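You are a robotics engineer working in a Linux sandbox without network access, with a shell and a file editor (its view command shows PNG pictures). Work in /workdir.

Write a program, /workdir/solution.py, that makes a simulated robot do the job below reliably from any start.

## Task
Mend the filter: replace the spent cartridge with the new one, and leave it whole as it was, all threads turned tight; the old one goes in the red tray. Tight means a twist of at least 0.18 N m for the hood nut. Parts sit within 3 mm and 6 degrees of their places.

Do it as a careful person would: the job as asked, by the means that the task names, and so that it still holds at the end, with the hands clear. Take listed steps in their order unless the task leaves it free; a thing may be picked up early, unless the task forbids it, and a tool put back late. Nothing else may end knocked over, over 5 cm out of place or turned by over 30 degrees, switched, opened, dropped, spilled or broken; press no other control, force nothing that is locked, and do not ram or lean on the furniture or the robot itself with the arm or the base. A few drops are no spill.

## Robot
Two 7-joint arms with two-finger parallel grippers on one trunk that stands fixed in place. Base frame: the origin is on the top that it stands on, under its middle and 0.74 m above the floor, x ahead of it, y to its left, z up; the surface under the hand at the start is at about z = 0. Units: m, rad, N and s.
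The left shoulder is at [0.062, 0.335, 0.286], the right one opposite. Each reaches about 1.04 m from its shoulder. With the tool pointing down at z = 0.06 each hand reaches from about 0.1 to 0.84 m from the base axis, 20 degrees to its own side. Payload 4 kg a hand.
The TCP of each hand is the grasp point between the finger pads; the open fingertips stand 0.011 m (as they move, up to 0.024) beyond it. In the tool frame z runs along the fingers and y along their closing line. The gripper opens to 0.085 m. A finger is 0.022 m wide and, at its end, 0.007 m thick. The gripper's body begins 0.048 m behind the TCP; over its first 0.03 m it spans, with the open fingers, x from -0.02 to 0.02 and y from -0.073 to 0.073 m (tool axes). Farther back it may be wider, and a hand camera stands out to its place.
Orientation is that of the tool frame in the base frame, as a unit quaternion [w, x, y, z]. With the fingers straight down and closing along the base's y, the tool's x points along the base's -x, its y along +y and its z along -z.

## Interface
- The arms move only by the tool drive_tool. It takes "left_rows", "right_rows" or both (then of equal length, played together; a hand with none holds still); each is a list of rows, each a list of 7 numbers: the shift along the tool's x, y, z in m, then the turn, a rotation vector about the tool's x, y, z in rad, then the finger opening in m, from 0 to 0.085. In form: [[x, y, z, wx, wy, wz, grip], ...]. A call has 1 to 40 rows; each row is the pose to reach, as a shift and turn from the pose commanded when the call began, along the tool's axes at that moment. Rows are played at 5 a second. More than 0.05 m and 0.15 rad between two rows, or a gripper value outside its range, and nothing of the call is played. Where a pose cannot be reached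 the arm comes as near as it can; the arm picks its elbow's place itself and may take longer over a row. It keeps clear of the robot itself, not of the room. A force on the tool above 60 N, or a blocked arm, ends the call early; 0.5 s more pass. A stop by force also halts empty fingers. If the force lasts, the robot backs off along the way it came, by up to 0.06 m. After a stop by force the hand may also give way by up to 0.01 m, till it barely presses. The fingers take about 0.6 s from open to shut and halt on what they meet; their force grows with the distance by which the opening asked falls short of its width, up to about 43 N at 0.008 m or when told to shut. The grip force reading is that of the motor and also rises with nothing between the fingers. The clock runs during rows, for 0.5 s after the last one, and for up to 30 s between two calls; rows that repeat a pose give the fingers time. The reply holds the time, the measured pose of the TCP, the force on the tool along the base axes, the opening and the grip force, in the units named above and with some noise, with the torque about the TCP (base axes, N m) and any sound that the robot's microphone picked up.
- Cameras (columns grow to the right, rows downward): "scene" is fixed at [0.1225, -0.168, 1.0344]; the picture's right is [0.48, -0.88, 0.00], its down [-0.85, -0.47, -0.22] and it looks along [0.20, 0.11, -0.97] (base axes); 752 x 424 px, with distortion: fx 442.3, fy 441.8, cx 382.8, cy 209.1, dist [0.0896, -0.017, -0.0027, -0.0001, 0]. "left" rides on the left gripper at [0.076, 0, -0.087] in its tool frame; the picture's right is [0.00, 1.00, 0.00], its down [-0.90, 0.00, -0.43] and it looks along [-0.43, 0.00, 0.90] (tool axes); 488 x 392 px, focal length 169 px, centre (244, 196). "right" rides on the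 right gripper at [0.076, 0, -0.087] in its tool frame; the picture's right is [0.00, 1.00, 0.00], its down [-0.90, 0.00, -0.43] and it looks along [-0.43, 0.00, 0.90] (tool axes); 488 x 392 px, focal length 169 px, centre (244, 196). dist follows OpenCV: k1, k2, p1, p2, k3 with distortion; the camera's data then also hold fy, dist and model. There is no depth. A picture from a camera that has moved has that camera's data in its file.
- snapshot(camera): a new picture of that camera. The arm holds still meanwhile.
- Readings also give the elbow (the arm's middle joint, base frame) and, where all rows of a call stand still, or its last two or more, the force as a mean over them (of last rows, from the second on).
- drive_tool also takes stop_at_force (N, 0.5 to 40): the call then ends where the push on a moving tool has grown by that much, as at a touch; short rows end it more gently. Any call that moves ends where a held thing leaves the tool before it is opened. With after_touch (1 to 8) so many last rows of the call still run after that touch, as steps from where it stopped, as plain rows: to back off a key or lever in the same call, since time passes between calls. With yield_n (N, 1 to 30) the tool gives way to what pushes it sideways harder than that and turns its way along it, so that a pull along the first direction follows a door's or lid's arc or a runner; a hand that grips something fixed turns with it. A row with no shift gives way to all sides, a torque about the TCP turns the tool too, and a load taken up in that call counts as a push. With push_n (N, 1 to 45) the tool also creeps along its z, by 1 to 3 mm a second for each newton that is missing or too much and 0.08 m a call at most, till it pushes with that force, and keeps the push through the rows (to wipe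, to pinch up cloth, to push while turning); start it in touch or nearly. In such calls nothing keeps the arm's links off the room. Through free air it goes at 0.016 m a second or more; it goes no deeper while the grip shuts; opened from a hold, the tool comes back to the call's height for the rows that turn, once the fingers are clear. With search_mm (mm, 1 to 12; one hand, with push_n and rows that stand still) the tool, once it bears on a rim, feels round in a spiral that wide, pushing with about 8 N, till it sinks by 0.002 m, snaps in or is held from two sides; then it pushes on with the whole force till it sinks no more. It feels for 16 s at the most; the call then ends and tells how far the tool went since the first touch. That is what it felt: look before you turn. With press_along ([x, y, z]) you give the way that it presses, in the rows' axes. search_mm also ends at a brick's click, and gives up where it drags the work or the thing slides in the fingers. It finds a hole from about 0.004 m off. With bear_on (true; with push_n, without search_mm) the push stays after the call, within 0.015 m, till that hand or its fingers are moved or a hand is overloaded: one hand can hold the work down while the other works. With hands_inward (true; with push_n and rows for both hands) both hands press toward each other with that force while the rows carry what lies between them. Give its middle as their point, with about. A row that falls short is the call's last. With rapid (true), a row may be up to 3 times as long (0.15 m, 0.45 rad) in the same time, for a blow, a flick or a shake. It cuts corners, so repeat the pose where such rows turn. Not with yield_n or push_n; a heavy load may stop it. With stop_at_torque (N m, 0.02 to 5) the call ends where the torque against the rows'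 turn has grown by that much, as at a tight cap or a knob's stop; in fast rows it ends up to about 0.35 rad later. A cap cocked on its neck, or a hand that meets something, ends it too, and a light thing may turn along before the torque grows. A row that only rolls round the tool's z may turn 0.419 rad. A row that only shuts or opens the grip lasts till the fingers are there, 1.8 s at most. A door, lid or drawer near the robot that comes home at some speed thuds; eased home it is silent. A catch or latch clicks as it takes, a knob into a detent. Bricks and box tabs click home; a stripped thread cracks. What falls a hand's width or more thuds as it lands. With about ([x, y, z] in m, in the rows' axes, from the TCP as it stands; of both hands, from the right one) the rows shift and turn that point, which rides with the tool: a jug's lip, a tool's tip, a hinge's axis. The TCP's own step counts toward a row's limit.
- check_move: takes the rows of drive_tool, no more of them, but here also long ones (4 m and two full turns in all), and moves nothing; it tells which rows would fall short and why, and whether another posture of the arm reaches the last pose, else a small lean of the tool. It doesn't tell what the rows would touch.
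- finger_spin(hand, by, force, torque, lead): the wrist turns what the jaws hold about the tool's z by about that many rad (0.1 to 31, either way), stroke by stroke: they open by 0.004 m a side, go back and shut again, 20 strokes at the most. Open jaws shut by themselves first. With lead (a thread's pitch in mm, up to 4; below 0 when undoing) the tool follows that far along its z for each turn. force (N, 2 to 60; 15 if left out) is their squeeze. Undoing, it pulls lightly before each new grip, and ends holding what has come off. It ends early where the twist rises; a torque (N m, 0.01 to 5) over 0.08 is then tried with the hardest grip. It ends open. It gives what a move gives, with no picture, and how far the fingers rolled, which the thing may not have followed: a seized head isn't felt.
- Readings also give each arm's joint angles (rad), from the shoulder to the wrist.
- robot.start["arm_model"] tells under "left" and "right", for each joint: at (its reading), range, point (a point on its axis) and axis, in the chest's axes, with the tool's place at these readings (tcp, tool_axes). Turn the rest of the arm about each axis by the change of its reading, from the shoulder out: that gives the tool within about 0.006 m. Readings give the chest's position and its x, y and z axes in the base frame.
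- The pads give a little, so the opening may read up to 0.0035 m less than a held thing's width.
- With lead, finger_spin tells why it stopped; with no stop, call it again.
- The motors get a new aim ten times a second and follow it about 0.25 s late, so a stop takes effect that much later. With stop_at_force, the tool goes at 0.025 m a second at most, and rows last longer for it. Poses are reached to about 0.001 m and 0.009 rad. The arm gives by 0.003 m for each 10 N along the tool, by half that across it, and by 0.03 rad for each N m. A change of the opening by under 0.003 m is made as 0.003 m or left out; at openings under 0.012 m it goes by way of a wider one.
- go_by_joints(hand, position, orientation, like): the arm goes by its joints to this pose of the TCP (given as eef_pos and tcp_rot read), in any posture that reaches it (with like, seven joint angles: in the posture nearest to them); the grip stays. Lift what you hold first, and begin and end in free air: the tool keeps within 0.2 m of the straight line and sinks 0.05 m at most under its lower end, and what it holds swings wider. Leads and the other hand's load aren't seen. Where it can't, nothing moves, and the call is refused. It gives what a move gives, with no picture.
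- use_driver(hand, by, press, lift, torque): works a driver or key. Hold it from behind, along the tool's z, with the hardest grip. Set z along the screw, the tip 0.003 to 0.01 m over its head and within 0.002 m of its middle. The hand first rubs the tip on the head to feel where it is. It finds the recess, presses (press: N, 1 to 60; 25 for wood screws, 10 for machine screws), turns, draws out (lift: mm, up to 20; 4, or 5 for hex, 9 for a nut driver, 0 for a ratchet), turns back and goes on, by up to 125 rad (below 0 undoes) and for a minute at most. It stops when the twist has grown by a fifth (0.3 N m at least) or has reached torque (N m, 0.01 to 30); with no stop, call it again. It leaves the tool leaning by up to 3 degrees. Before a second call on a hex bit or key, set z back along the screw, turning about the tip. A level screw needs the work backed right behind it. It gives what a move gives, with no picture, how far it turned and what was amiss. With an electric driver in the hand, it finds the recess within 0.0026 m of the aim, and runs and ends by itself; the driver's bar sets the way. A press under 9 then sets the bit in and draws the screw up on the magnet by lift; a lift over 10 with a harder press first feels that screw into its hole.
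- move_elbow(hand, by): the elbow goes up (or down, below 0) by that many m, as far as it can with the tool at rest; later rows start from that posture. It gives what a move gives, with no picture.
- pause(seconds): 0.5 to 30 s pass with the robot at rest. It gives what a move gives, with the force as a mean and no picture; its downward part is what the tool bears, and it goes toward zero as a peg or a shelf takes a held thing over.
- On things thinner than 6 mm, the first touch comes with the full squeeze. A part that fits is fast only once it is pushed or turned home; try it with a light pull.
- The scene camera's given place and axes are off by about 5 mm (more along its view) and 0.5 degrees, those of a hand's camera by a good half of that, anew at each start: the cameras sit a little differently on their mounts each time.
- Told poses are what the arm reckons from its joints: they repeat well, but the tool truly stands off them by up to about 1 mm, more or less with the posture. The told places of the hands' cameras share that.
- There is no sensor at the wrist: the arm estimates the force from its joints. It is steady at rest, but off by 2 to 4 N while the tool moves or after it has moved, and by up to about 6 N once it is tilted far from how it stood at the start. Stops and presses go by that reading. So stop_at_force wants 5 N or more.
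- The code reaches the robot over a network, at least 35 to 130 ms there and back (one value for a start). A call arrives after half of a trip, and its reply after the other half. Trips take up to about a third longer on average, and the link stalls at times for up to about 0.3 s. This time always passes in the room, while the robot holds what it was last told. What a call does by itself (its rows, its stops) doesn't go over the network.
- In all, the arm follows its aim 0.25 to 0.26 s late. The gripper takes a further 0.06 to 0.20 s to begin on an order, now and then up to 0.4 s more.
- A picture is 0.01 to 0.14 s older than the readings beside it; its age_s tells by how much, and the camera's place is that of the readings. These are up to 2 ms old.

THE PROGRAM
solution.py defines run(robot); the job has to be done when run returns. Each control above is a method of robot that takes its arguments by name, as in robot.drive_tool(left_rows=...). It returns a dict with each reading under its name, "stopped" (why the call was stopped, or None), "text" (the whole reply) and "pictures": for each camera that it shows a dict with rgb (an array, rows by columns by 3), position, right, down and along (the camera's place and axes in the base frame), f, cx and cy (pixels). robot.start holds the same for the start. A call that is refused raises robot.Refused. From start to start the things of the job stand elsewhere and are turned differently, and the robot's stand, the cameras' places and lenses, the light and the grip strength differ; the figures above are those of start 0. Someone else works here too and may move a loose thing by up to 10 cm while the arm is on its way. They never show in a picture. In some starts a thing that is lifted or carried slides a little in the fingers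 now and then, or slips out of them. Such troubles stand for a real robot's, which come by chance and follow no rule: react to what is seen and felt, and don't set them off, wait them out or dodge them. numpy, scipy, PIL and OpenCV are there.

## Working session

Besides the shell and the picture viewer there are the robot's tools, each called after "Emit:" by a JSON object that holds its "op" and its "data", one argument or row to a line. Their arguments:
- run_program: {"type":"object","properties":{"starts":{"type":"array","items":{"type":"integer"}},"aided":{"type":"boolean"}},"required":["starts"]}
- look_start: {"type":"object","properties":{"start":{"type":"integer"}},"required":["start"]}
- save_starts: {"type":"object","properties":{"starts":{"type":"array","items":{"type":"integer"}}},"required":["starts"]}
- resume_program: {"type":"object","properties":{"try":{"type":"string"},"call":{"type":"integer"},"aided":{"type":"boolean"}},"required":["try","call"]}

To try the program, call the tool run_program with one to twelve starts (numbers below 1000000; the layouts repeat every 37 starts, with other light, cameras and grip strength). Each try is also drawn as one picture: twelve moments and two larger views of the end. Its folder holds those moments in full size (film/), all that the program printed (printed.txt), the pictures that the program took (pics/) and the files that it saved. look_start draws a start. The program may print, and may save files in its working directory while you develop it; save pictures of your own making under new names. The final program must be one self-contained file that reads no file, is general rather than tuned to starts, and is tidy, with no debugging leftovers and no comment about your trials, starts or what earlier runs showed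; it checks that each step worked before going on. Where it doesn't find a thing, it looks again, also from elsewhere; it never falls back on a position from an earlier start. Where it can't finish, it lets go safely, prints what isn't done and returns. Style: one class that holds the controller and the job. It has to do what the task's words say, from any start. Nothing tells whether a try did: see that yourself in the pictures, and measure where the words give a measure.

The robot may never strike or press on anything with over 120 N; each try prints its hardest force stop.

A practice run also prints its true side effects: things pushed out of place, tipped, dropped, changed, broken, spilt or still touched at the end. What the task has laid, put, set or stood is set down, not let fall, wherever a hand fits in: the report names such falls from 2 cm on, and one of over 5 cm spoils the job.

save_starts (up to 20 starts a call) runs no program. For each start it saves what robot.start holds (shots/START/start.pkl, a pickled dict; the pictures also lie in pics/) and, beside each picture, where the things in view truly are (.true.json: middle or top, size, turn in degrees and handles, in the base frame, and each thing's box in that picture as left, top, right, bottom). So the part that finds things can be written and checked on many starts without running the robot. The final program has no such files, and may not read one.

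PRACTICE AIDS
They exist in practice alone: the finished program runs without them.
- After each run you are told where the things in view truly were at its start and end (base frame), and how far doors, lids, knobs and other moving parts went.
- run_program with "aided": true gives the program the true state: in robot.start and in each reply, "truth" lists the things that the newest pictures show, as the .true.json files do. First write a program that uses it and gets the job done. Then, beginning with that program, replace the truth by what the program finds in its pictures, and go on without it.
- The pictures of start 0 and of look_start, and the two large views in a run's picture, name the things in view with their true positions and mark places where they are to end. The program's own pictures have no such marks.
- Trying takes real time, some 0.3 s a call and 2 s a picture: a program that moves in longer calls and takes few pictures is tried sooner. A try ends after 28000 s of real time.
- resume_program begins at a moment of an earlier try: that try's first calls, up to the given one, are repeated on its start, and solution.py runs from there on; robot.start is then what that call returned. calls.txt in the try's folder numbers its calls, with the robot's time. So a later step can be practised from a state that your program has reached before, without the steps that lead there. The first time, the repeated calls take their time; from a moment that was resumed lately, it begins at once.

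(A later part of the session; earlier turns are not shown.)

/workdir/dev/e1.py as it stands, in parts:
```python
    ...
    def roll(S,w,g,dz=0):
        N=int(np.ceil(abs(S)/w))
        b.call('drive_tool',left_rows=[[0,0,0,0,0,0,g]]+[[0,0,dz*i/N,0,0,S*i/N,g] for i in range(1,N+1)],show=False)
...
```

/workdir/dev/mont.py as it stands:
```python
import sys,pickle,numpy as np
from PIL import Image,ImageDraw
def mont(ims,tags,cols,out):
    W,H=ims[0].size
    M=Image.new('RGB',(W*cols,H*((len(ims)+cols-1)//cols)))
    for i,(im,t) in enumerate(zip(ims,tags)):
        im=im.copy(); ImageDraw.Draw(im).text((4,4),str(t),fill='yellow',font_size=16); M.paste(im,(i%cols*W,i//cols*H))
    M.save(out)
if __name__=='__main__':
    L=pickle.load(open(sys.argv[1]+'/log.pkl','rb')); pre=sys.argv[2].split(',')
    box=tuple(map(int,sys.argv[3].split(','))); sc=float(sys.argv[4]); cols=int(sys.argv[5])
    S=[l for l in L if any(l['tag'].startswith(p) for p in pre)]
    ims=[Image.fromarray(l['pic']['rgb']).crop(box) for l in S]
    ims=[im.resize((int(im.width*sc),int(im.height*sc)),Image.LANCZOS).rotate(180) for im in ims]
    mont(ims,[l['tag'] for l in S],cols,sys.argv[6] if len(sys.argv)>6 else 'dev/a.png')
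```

View /workdir/dev/a.png

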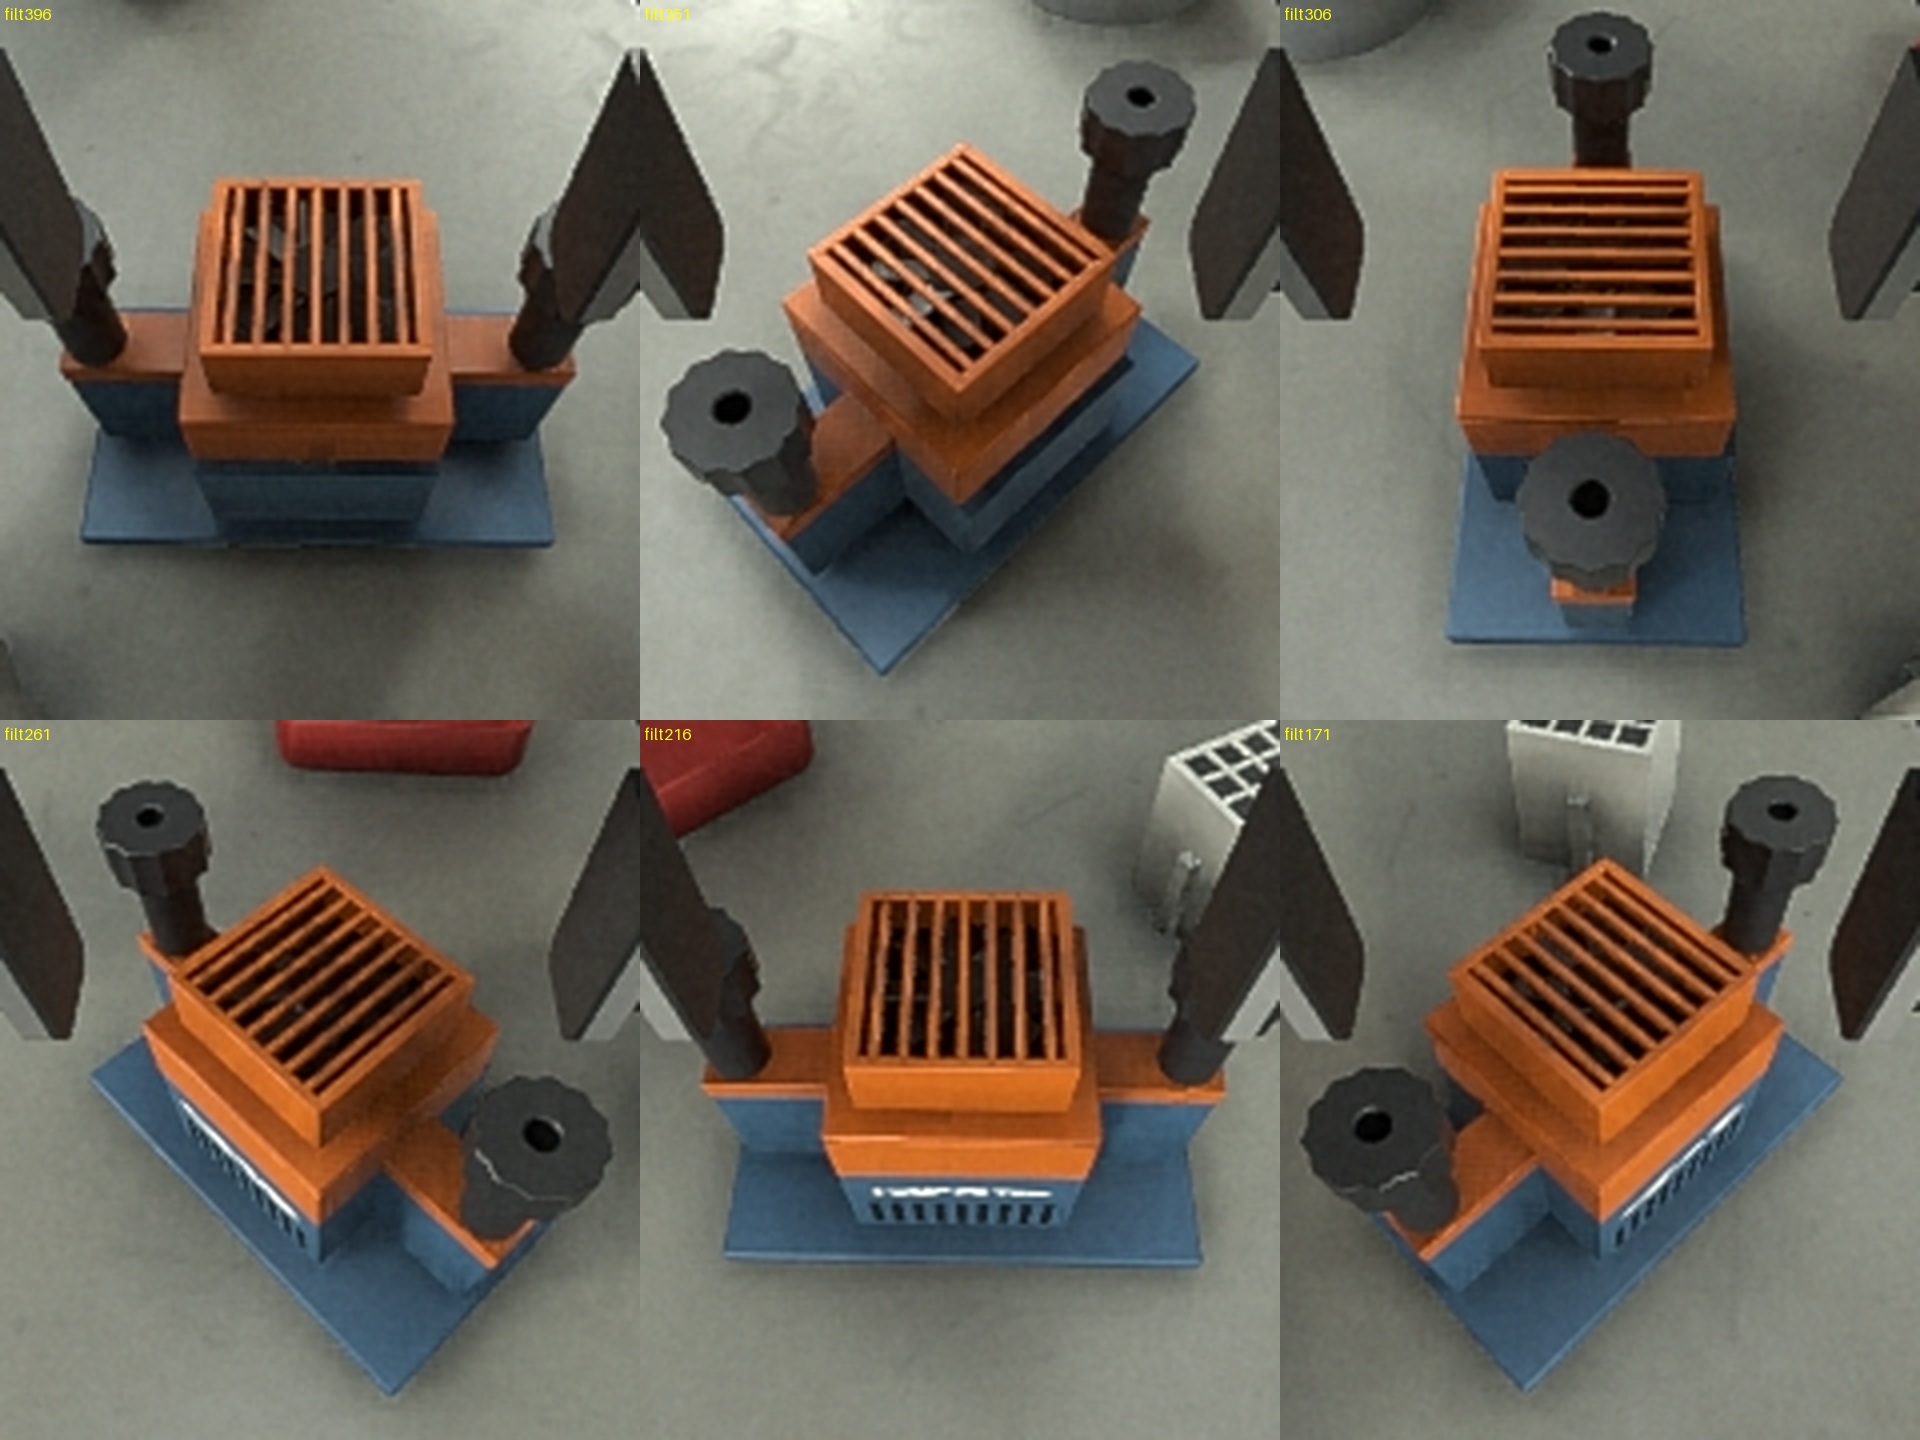

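View /workdir/dev/b.png

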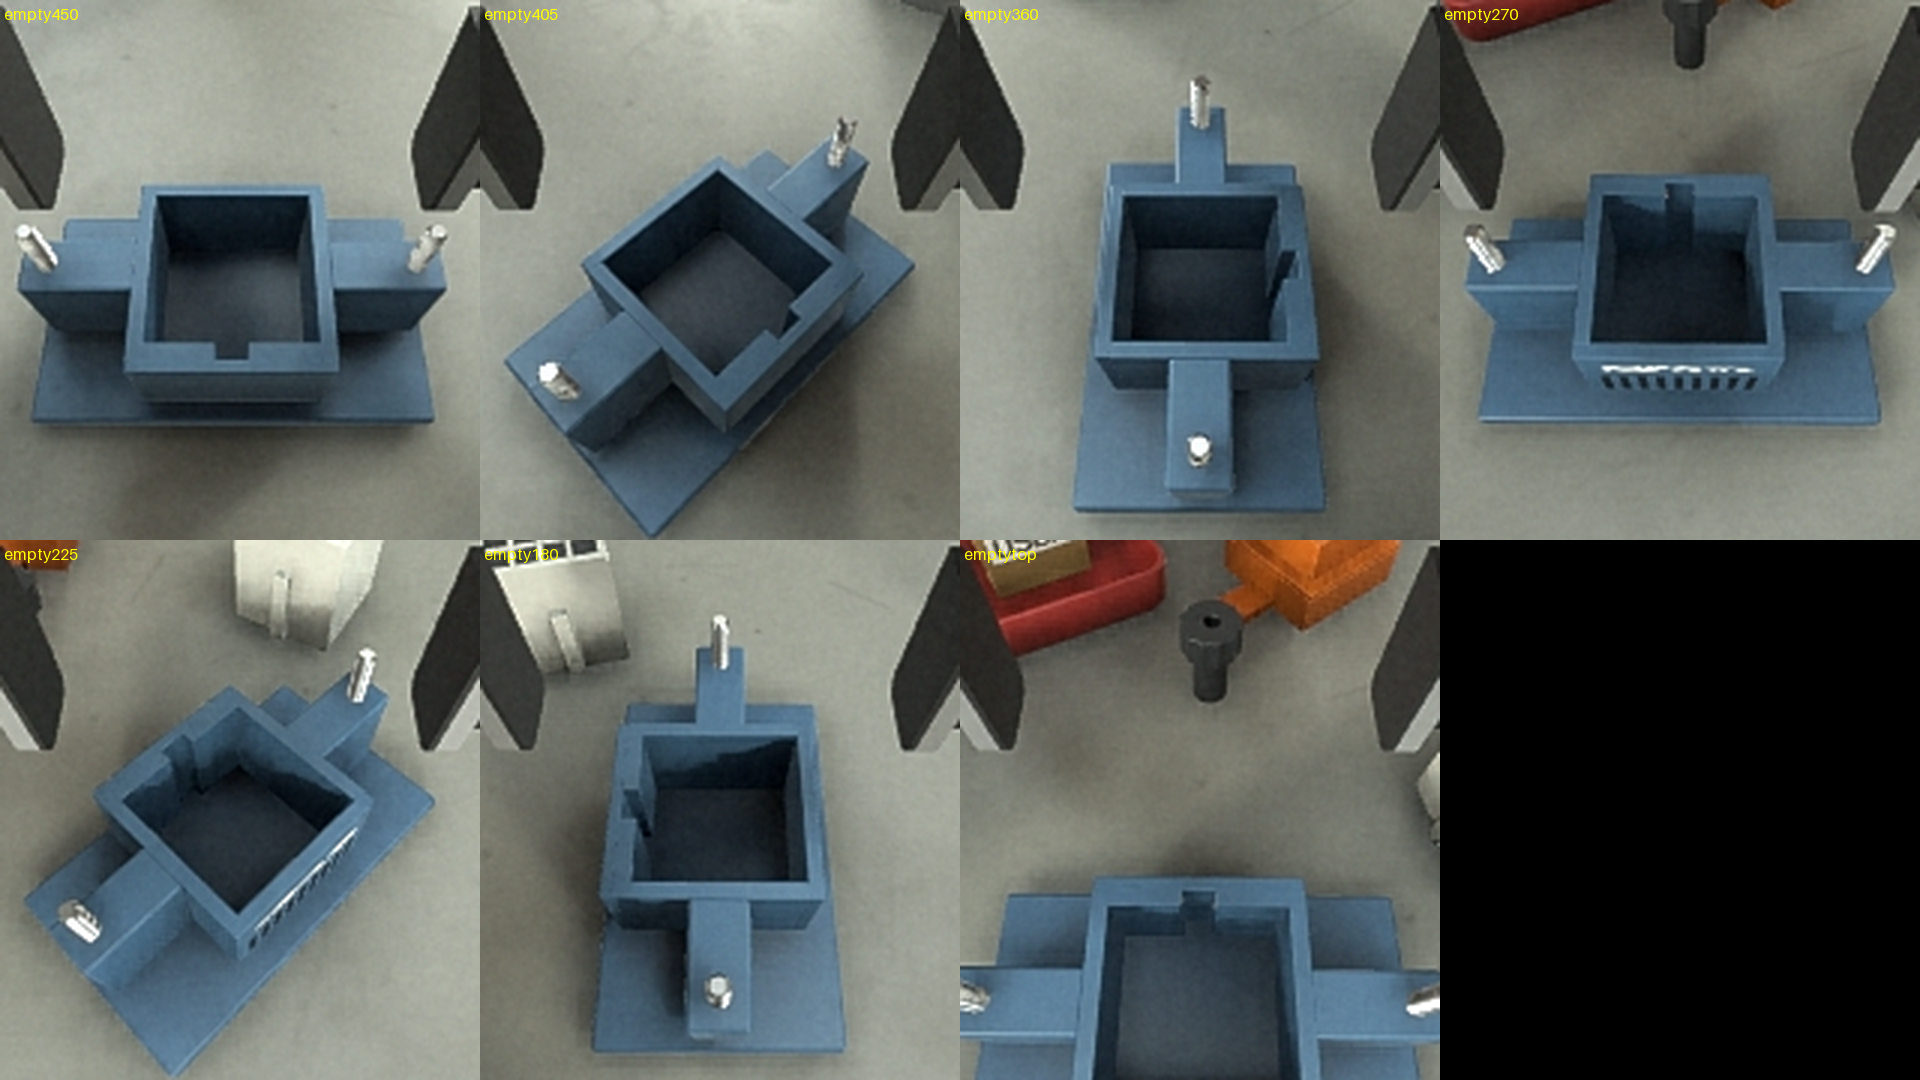

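```bash
cd /workdir; python3 - <<'E'
import json,collections
S=collections.defaultdict(collections.Counter)
for s in range(37):
    for cam in ('scene','left','right'):
        j=json.load(open(f'shots/{s}/pics/000_{cam}.true.json'))
        if isinstance(j,dict): j=j.get('things',j)
        for t in j: S[t['name']][str(t.get('size'))+' z%.3f'%(t.get('centre',t.get('top'))[2])]+=1
for k,v in S.items(): print(k,dict(v))
print(json.load(open('shots/0/pics/000_scene.true.json')))
E
python3 dev/mont.py runs/004_start0 cart155,cart200,cart335,cart380 194,170,294,280 5 4 dev/a.png; python3 dev/mont.py runs/009_start0 new,hood,nut 0,0,488,392 1 4 dev/b.png;python3 dev/mont.py runs/008_start0 parked,open,old 0,0,488,392 1 4 dev/c.png
```

```text
filter tub {'[0.142, 0.084, 0.066] z0.033': 111}
new cartridge {'[0.05, 0.054, 0.056] z0.028': 111}
fan hood {'[0.134, 0.062, 0.04] z0.066': 111}
hood nut {'[0.026, 0.026, 0.041] z0.072': 222}
red tray {'[0.12, 0.1] z0.004': 111}
fume filter leaflet {'[0.42, 0.193, 0.265] z0.133': 96}
extruder cover {'[0.059, 0.059, 0.014] z0.007': 108}
extruder body {'[0.059, 0.059, 0.022] z0.011': 96}
tension lever {'[0.075, 0.038, 0.014] z0.007': 102}
scrap tray {'[0.13, 0.11, 0.025] z0.013': 99}
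extruder leaflet {'[0.42, 0.193, 0.265] z0.133': 51}
pivot bush {'[0.011, 0.011, 0.016] z0.008': 54}
feed knob {'[0.028, 0.028, 0.014] z0.007': 18}
cap screw {'[0.008, 0.008, 0.035] z0.022': 3}
idler bearing {'[0.022, 0.022, 0.007] z0.004': 3}
{'time_s': 0.0, 'things': [{'name': 'filter tub', 'centre': [0.236, -0.107, 0.033], 'size': [0.142, 0.084, 0.066], 'yaw': -54.0, 'tilt': 0, 'foot_top_z': [0.0, 0.066], 'box': [351, 233, 414, 275]}, {'name': 'new cartridge', 'centre': [0.376, -0.126, 0.028], 'size': [0.05, 0.054, 0.056], 'yaw': 65.0, 'tilt': 0, 'foot_top_z': [0.0, 0.056], 'box': [404, 187, 435, 221]}, {'name': 'fan hood', 'centre': [0.236, -0.107, 0.066], 'size': [0.134, 0.062, 0.04], 'yaw': -54.0, 'tilt': 0, 'foot_top_z': [0.046, 0.086], 'box': [354, 235, 413, 266]}, {'name': 'hood nut', 'centre': [0.202, -0.06, 0.072], 'size': [0.026, 0.026, 0.041], 'yaw': -54.0, 'tilt': 0, 'foot_top_z': [0.052, 0.093], 'box': [350, 246, 362, 258]}, {'name': 'hood nut', 'centre': [0.27, -0.154, 0.072], 'size': [0.026, 0.026, 0.041], 'yaw': -54.0, 'tilt': 0, 'foot_top_z': [0.052, 0.093], 'box': [403, 240, 415, 253]}, {'name': 'red tray', 'top': [0.31, 0.127, 0.004], 'size': [0.12, 0.1], 'yaw': -102.0}, {'name': 'fume filter leaflet', 'centre': [0.619, -0.176, 0.133], 'size': [0.42, 0.193, 0.265], 'yaw': -91.0, 'tilt': 0, 'foot_top_z': [0.0, 0.265], 'box': [388, 6, 630, 207]}, {'name': 'extruder cover', 'centre': [0.39, -0.495, 0.007], 'size': [0.059, 0.059, 0.014], 'yaw': -84.0, 'tilt': 0, 'foot_top_z': [0.0, 0.014]}, {'name': 'extruder body', 'centre': [0.38, -0.595, 0.011], 'size': [0.059, 0.059, 0.022], 'yaw': -98.0, 'tilt': 0, 'foot_top_z': [0.0, 0.022], 'box': [600, 286, 622, 308]}, {'name': 'tension lever', 'centre': [0.27, -0.529, 0.007], 'size': [0.075, 0.038, 0.014], 'yaw':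 -80.0, 'tilt': 0, 'foot_top_z': [0.0, 0.014]}, {'name': 'scrap tray', 'centre': [0.31, 0.127, 0.013], 'size': [0.13, 0.11, 0.025], 'yaw': -102.0, 'tilt': 0, 'foot_top_z': [0.0, 0.025], 'box': [278, 147, 347, 212]}, {'name': 'extruder leaflet', 'centre': [0.609, -0.73, 0.133], 'size': [0.42, 0.193, 0.265], 'yaw': -90.0, 'tilt': 0, 'foot_top_z': [0.0, 0.265], 'box': [602, 139, 786, 330]}, {'name': 'pivot bush', 'centre': [0.28, -0.62, 0.008], 'size': [0.011, 0.011, 0.016], 'yaw': -90.0, 'tilt': 0, 'foot_top_z': [0.0, 0.016]}]}
```

View /workdir/dev/a.png

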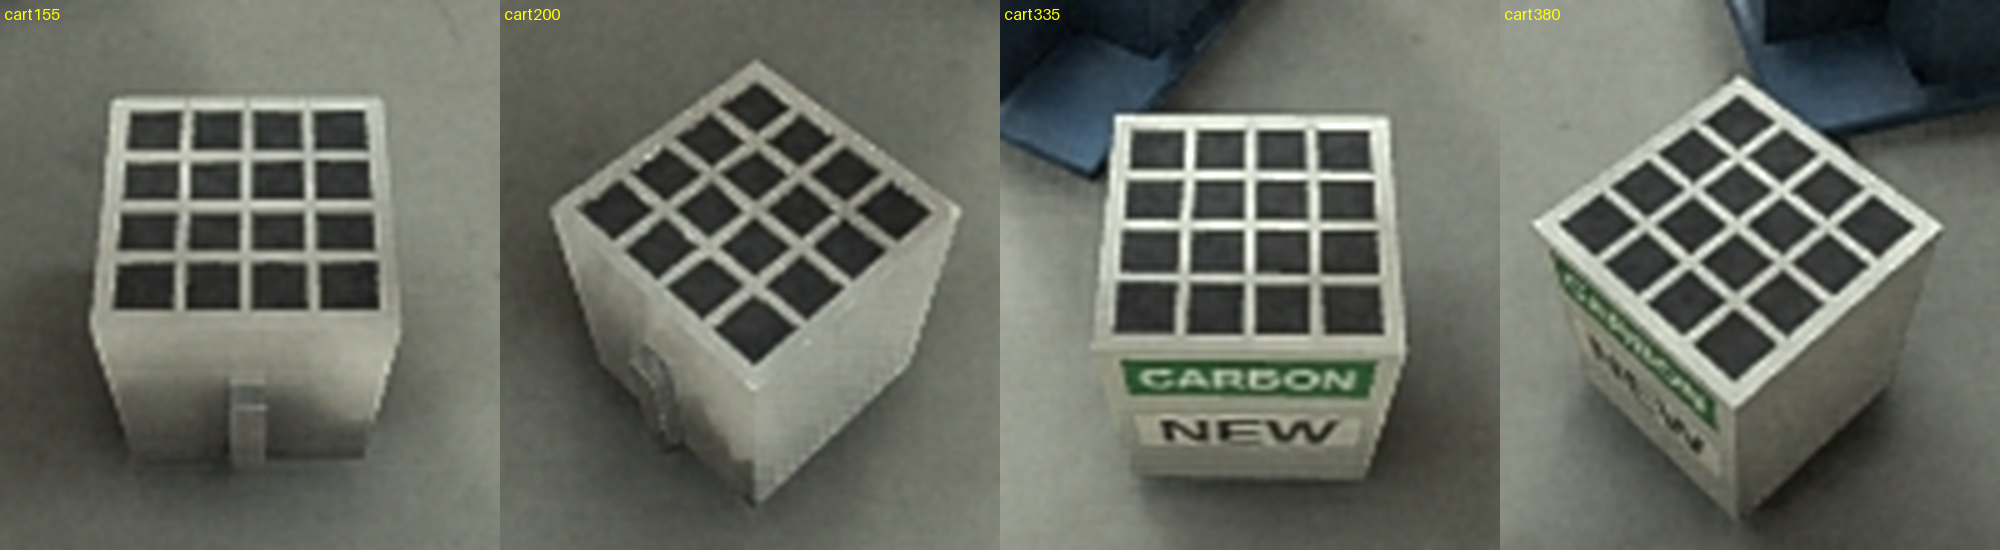

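View /workdir/dev/b.png

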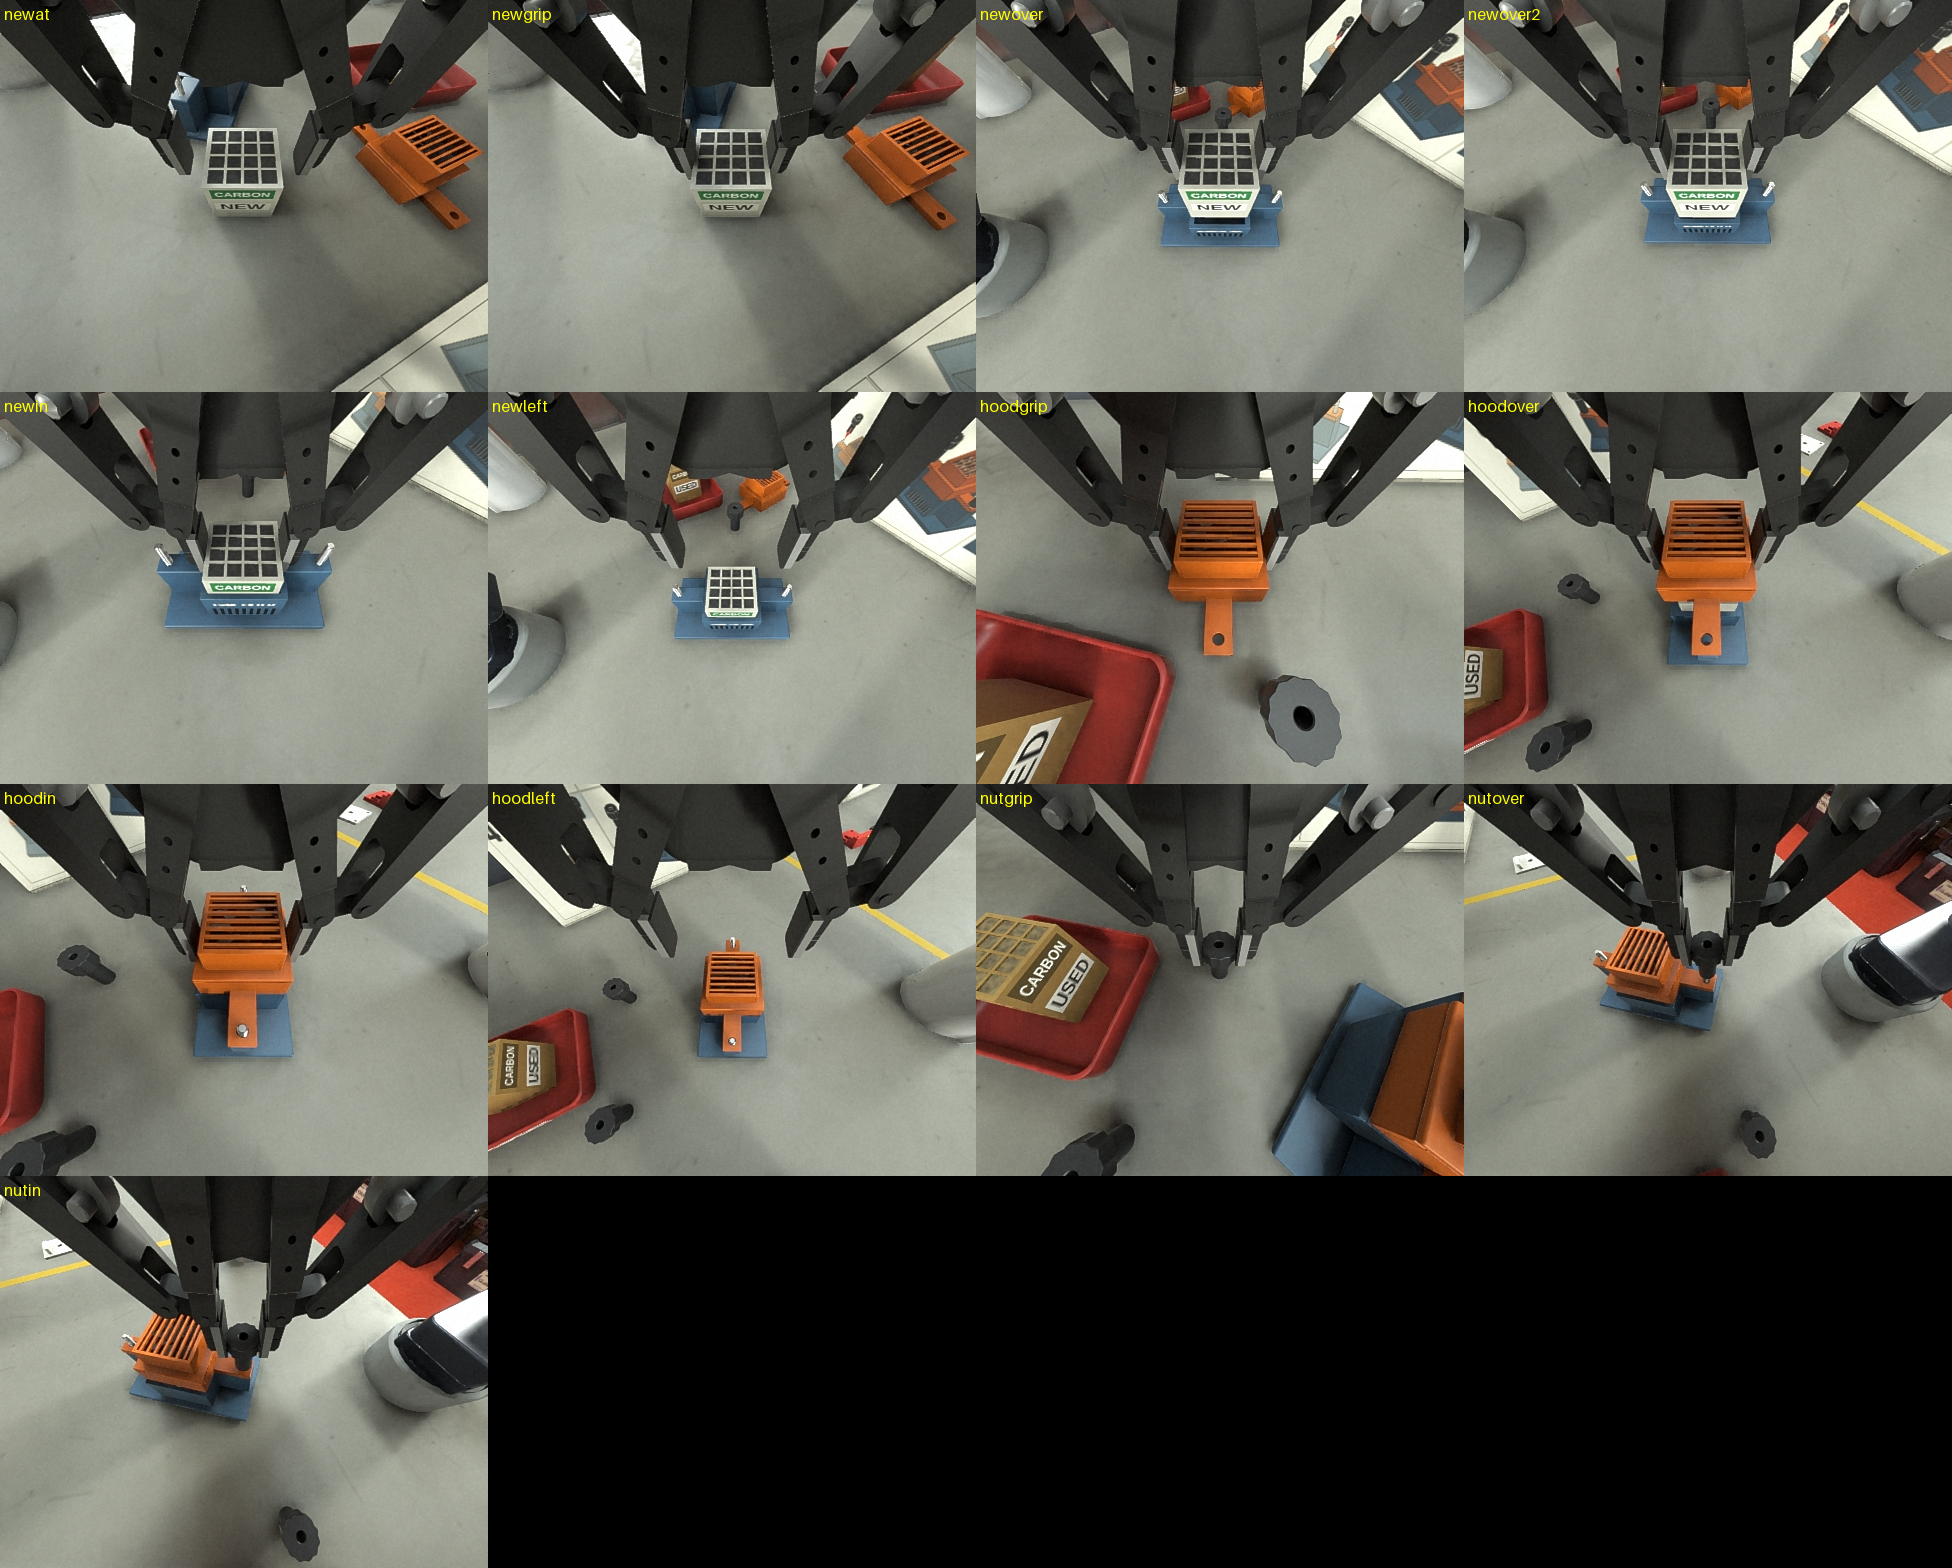

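View /workdir/dev/c.png

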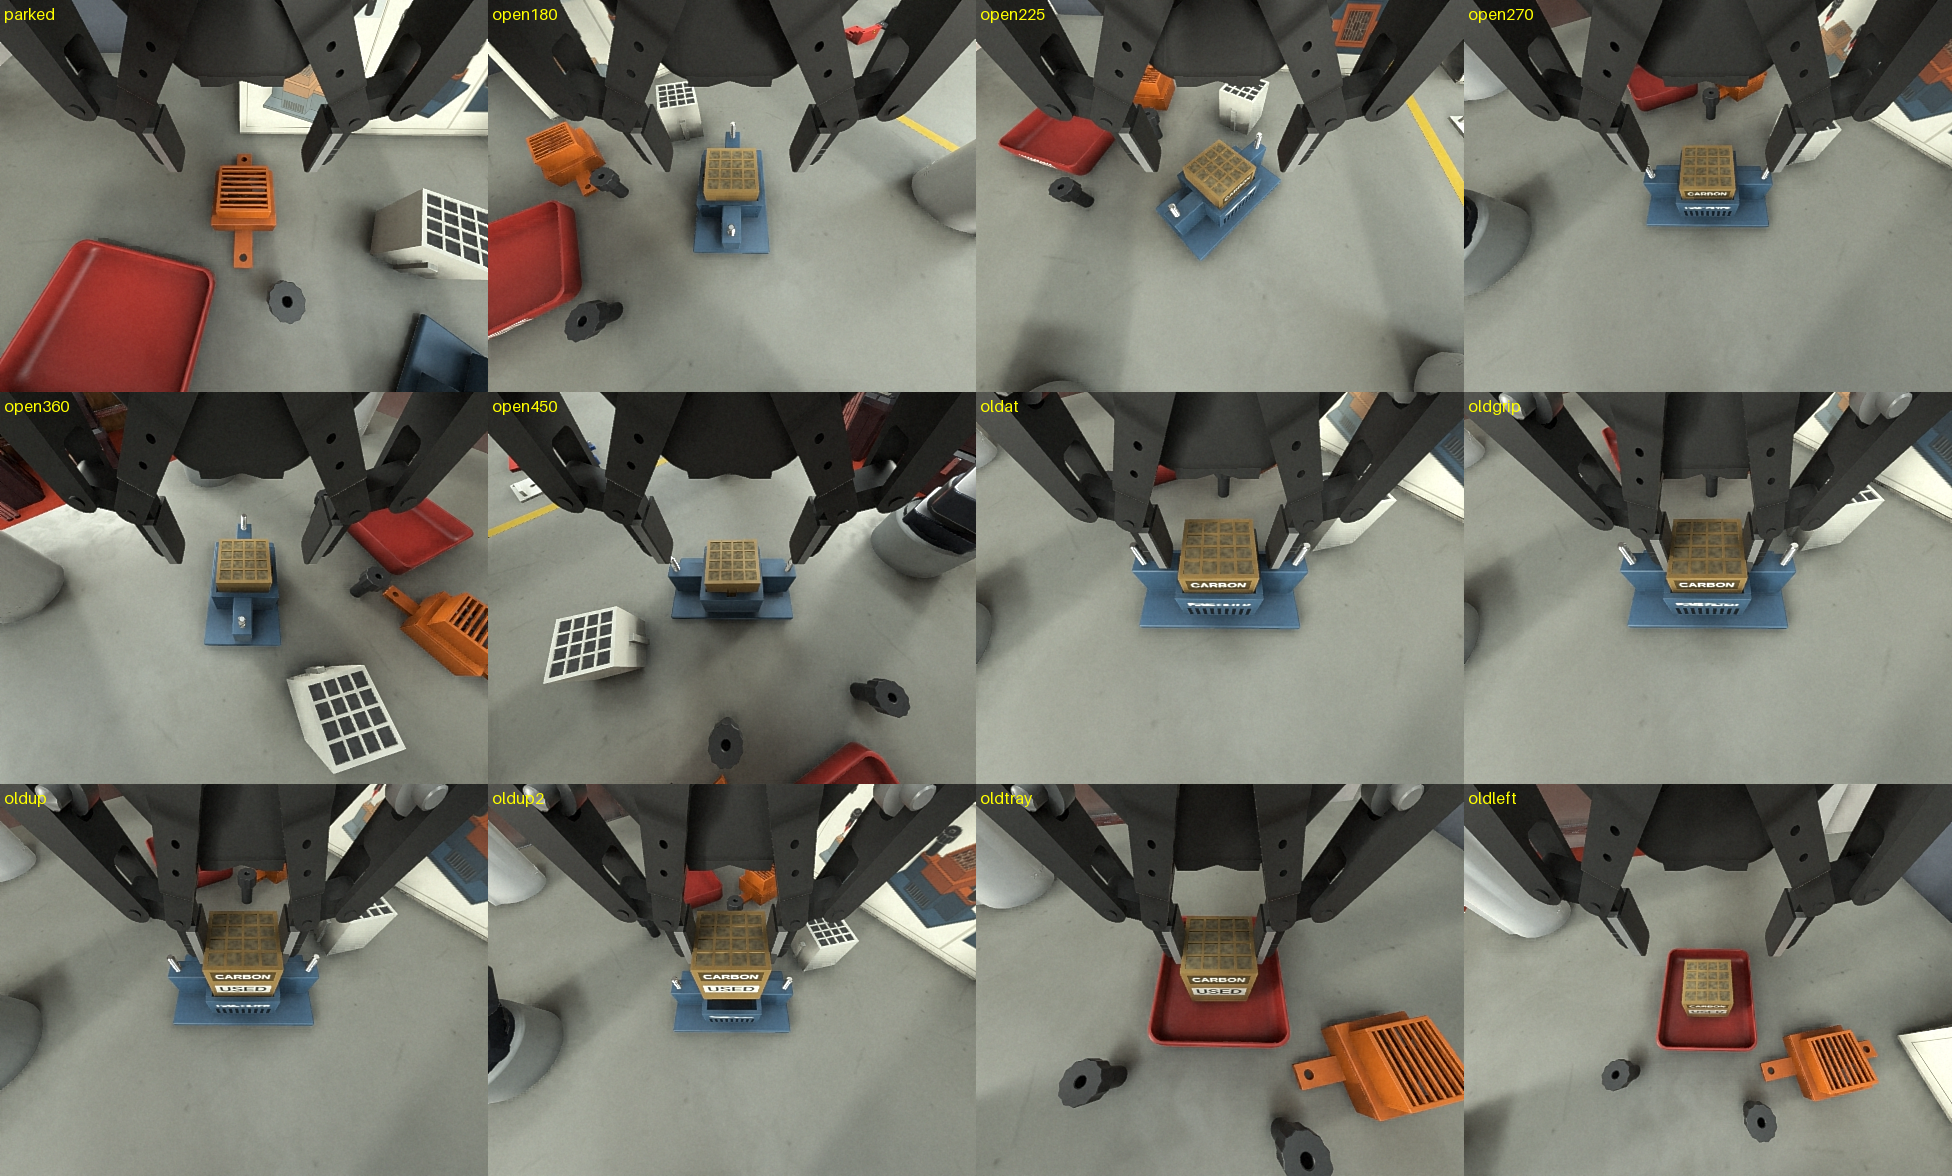

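```bash
cd /workdir; cat > dev/v0.py <<'E'
from types import SimpleNamespace as Record
import cv2, numpy as np
from scipy.spatial.transform import Rotation

TABLE, HAND, ANY, BLUE, ORANGE, RED, TAN, GREEN, DARK, PALE = range(10)
MM = 1e-3

def frame(p=(0, 0, 0), rot=None):
    t = np.eye(4); t[:3, 3] = p
    if rot is not None: t[:3, :3] = rot
    return t
def spin(v): return Rotation.from_rotvec(v).as_matrix()
def upright(x, y, z, yaw): return frame((x, y, z), spin((0, 0, yaw)))
def apply(t, pts): return pts @ t[:3, :3].T + t[:3, 3]
def heading(t): return np.arctan2(t[1, 0], t[0, 0])

def box(colour, x0, x1, y0, y1, z0, z1):
    x0,x1=sorted((x0,x1)); y0,y1=sorted((y0,y1))
    return colour, np.array([[x0, y0], [x1, y0], [x1, y1], [x0, y1]], float), z0, z1
def drum(colour, r, z0, z1, x=0.0, sides=20):
    a = np.arange(sides) * 2 * np.pi / sides
    return colour, np.c_[x + r * np.cos(a), r * np.sin(a)], z0, z1

def model(solids, counts=None):
    planes, first, colours, pts, tans, cnt = [], [], [], [], [], []
    for colour, poly, z0, z1 in solids:
        first.append(len(planes)); colours.append(colour)
        planes += [(0, 0, 1, z1 * MM), (0, 0, -1, -z0 * MM)]
        for a, b in zip(poly * MM, np.roll(poly, -1, 0) * MM):
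            n = np.array([b[1] - a[1], a[0] - b[0]]) / np.linalg.norm(b - a)
            planes.append((*n, 0, n @ a))
            for p, q in (((*a, z0 * MM), (*b, z0 * MM)), ((*a, z1 * MM), (*b, z1 * MM)), ((*a, z0 * MM), (*a, z1 * MM))):
                p, q = np.array(p), np.array(q)
                length = np.linalg.norm(q - p)
                k = int(length / 0.0025 + 0.5) if counts is None else counts[len(cnt)]
                cnt.append(k)
                for s in (np.arange(k) + 0.5) / max(k, 1):
                    pts.append(p + s * (q - p)); tans.append((q - p) / length)
    planes = np.array(planes, float)
    return Record(normals=planes[:, :3], offsets=planes[:, 3], first=np.array(first), colours=np.array(colours),
                  owner=np.searchsorted(first, np.arange(len(planes)), 'right') - 1,
                  points=np.array(pts), tangents=np.array(tans), counts=cnt)

def cast(scene, origin, rays):
    """Depth, colour, normal and index of the first thing that each ray meets (-1: the table)."""
    with np.errstate(divide='ignore'):
        depth = np.where(rays[:, 2] < -1e-6, -origin[2] / rays[:, 2], 1e3)
    colour = np.full(len(rays), TABLE); index = np.full(len(rays), -1)
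    normal = np.tile([0.0, 0, 1], (len(rays), 1))
    for i, (m, t) in enumerate(scene):
        n = m.normals @ t[:3, :3].T
        slope = rays @ n.T
        slope[np.abs(slope) < 1e-9] = 1e-9
        reach = (m.offsets - n @ (origin - t[:3, 3])) / slope
        entry = np.where(slope < 0, reach, -1.0)
        near = np.maximum.reduceat(entry, m.first, 1)
        far = np.minimum.reduceat(np.where(slope > 0, reach, 1e9), m.first, 1)
        near[(near >= far) | (near < 0)] = 1e9
        solid = near.argmin(1); d = near.min(1)
        hit = np.flatnonzero(d < depth)
        face = np.where(m.owner == solid[hit, None], entry[hit], -2).argmax(1)
        depth[hit], colour[hit], index[hit], normal[hit] = d[hit], m.colours[solid[hit]], i, n[face]
    return depth, colour, normal, index

def project(view, pts):
    c = (pts - view.cam[:3, 3]) @ view.cam[:3, :3]
    return c[..., :2] / np.maximum(c[..., 2:], 1e-3) * view.f + view.centre
def rays_of(view, uv):
    return np.c_[(uv - view.centre) / view.f, np.ones(len(uv))] @ view.cam[:3, :3].T
def sample(img, uv, border=0):
    uv = uv.astype(np.float32)
    if uv.ndim == 2: return cv2.remap(img, uv[None], None, cv2.INTER_LINEAR, borderValue=border)[0]
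    return cv2.remap(img, uv, None, cv2.INTER_LINEAR, borderValue=border)

def make_view(pic, tool=None, width=None):
    rgb = pic['rgb']; f = np.array([pic['f'], pic.get('fy') or pic['f']], float)
    centre = np.array([pic['cx'], pic['cy']]) - 0.5
    if pic.get('dist') is not None:
        k = np.array([[f[0], 0, centre[0]], [0, f[1], centre[1]], [0, 0, 1]])
        rgb = cv2.undistort(rgb, k, np.array(pic['dist'], float))
    axes = Rotation.from_matrix(np.array([pic['right'], pic['down'], pic['along']]).T).as_matrix()
    told = frame(pic['position'], axes)
    return Record(rgb=rgb.astype(np.float32), f=f, centre=centre, told=told, cam=told.copy(), tool=tool, width=width)

def outline(view, scene, i):
    """The edge points of one thing that can be seen."""
    m, t = scene[i]
    pts, tan = apply(t, m.points), m.tangents @ t[:3, :3].T
    uv = project(view, pts)
    d = project(view, pts + 1e-3 * tan) - uv
    length = np.linalg.norm(d, axis=1)
    z = (pts - view.cam[:3, 3]) @ view.cam[:3, 2]
    h, w = view.rgb.shape[:2]
    ok = (z > 0.02) & (length > 0.25e-3 * view.f[0] / np.abs(z)) & (uv > 4).all(1) & (uv < (w - 5, h - 5)).all(1)
    idx = np.flatnonzero(ok)
    uv, z, n = uv[ok], z[ok], d[ok][:, ::-1] * (1, -1) / length[ok, None]
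    a, b = (cast(scene, view.cam[:3, 3], rays_of(view, uv + s * n)) for s in (-0.05, 0.05))
    on = np.abs(np.minimum(a[0], b[0]) - z) < 0.0006
    differ = (a[1] != b[1]) | (np.abs(a[0] - b[0]) > 0.002) | ((a[2] * b[2]).sum(1) < 0.8)
    ok = on & differ & ~np.isin(a[1], (HAND, ANY)) & ~np.isin(b[1], (HAND, ANY))
    return idx[ok], uv[ok], n[ok], a[1][ok], b[1][ok]
E
cat > dev/dims.py <<'E'
import numpy as np
from v0 import *
D=dict(px=71,py=42,pz=4,wx=30,wf=30,wb=34,ix=26,iy=26,rim=46,lx=67,ly=8,sx=5,sy=30,
 hx=31,hy=31,hz=22,ux=25,uy=25,uz=40,ex=67,ey=8,ez=6,hole=4,
 nr=12.5,nz=28,nt=41,sr=7,br=3,
 c=25,cz=56,pitch=11.4,cell=4.6,lab=21,l0=42,l1=53)
def tub(d):
    g=Record(**d)
    s=[box(BLUE,-g.px,g.px,-g.py,g.py,0,g.pz),box(BLUE,-g.wx,g.wx,-g.wf,-g.iy,g.pz,g.rim),box(BLUE,-g.wx,g.wx,g.sy,g.wb,g.pz,g.rim),box(BLUE,-g.ix,g.ix,-g.iy,g.iy,g.pz,8)]
    for k in (-1,1):
        s+=[box(BLUE,k*g.ix,k*g.wx,-g.iy,g.sy,g.pz,g.rim),box(BLUE,k*g.sx,k*g.ix,g.iy,g.sy,g.pz,g.rim),box(BLUE,k*g.wx,k*g.lx,-g.ly,g.ly,g.pz,g.rim),drum(ANY,3,g.rim,66,58*k,8)]
    return s
def hood(d):
    g=Record(**d)
    s=[box(ORANGE,-g.hx,g.hx,-g.hy,g.hy,0,g.hz),box(ORANGE,-g.ux,g.ux,-g.uy,g.uy,g.hz,g.uz),box(ANY,-g.ux+2.5,g.ux-2.5,-g.uy+2.5,g.uy-2.5,g.uz,g.uz+.05)]
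    for k in (-1,1):
        s+=[box(ORANGE,k*g.hx,k*g.ex,-g.ey,g.ey,0,g.ez),drum(ANY,g.hole,g.ez,g.ez+.05,58*k,8)]
    return s
def nut(d):
    g=Record(**d)
    return [drum(DARK,g.nr,g.nz,g.nt),drum(DARK,g.sr,0,g.nz),drum(GREEN,g.br,g.nt,g.nt+.05,sides=12)]
def cart(d,body=PALE):
    g=Record(**d)
    s=[box(body,-g.c,g.c,-g.c,g.c,0,g.cz)]
    if body==PALE:
        s+=[box(GREEN,-g.lab,g.lab,-g.c-.05,-g.c,g.l0,g.l1)]
        for i in (-1.5,-.5,.5,1.5):
            for j in (-1.5,-.5,.5,1.5): s+=[box(DARK,i*g.pitch-g.cell,i*g.pitch+g.cell,j*g.pitch-g.cell,j*g.pitch+g.cell,g.cz,g.cz+.05)]
    s+=[box(ANY,-3,3,g.c,g.c+4,0,34)]
    return s
E
cat > dev/ov.py <<'E'
import sys,pickle,numpy as np,cv2
sys.path.insert(0,'/workdir/dev')
from PIL import Image,ImageDraw
from mont import mont
def toolof(rd,h='left'):
    from v0 import frame,Rotation
    w,x,y,z=rd[h+'_tcp_rot']; return frame(rd[h+'_eef_pos'],Rotation.from_quat([x,y,z,w]).as_matrix())
def draw(view,marks,box,sc,rot=True):
    im=Image.fromarray(np.clip(view.rgb,0,255).astype(np.uint8)).crop(box); im=im.resize((int(im.width*sc),int(im.height*sc)),Image.BICUBIC)
    d=ImageDraw.Draw(im)
    for uv,col in marks:
        for u,v in uv:
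            x,y=(u+.5-box[0])*sc,(v+.5-box[1])*sc; d.rectangle([x-1,y-1,x,y],fill=col)
    return im.rotate(180) if rot else im
def loadlog(run): return pickle.load(open(f'/workdir/runs/{run}/log.pkl','rb'))
def tr(l,name):
    T=l['truth']; T=T['things'] if isinstance(T,dict) else T
    return [t for t in T if t['name']==name]
E
cat > dev/t1.py <<'E'
from ov import *
from dims import *
L=[l for l in loadlog('004_start0') if l['tag'] in('filt351','filt216','filt306')]+[l for l in loadlog('008_start0') if l['tag'] in('empty405','empty270','empty360')]
M=dict(tub=model(tub(D)),hood=model(hood(D)),nut=model(nut(D)))
print({k:(len(m.points),len(m.offsets)) for k,m in M.items()}, L[0]['pic'].keys(), L[0]['pic']['right'],L[0]['pic']['position'])
ims=[]
import time
for l in L:
    v=make_view(l['pic']); t=tr(l,'filter tub')[0]; T=upright(*t['centre'][:2],0,np.radians(t['yaw']))
    sc=[(M['tub'],T)]
    if l['tag'].startswith('filt'): sc+=[(M['hood'],T@frame((0,0,.046))),(M['nut'],T@frame((.058,0,.052))),(M['nut'],T@frame((-.058,0,.052)))]
    t0=time.time()
    ims.append(draw(v,[(outline(v,sc,i)[1],'yellow') for i in range(len(sc))],(164,120,324,290),4)); print(time.time()-t0)
mont(ims,[l['tag'] for l in L],3,'/workdir/dev/a.png')
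E
cd dev; python3 t1.py
```

```text
{'tub': (1900, 80), 'hood': (776, 50), 'nut': (464, 58)} dict_keys(['position', 'right', 'down', 'along', 'f', 'cx', 'cy', 'age_s', 'rgb']) [-0.1516 -0.9884 -0.0036] [ 0.3314 -0.1218  0.2025]
0.025136232376098633
0.024769067764282227
0.021446704864501953
0.009423494338989258
0.00989079475402832
0.010422229766845703
```

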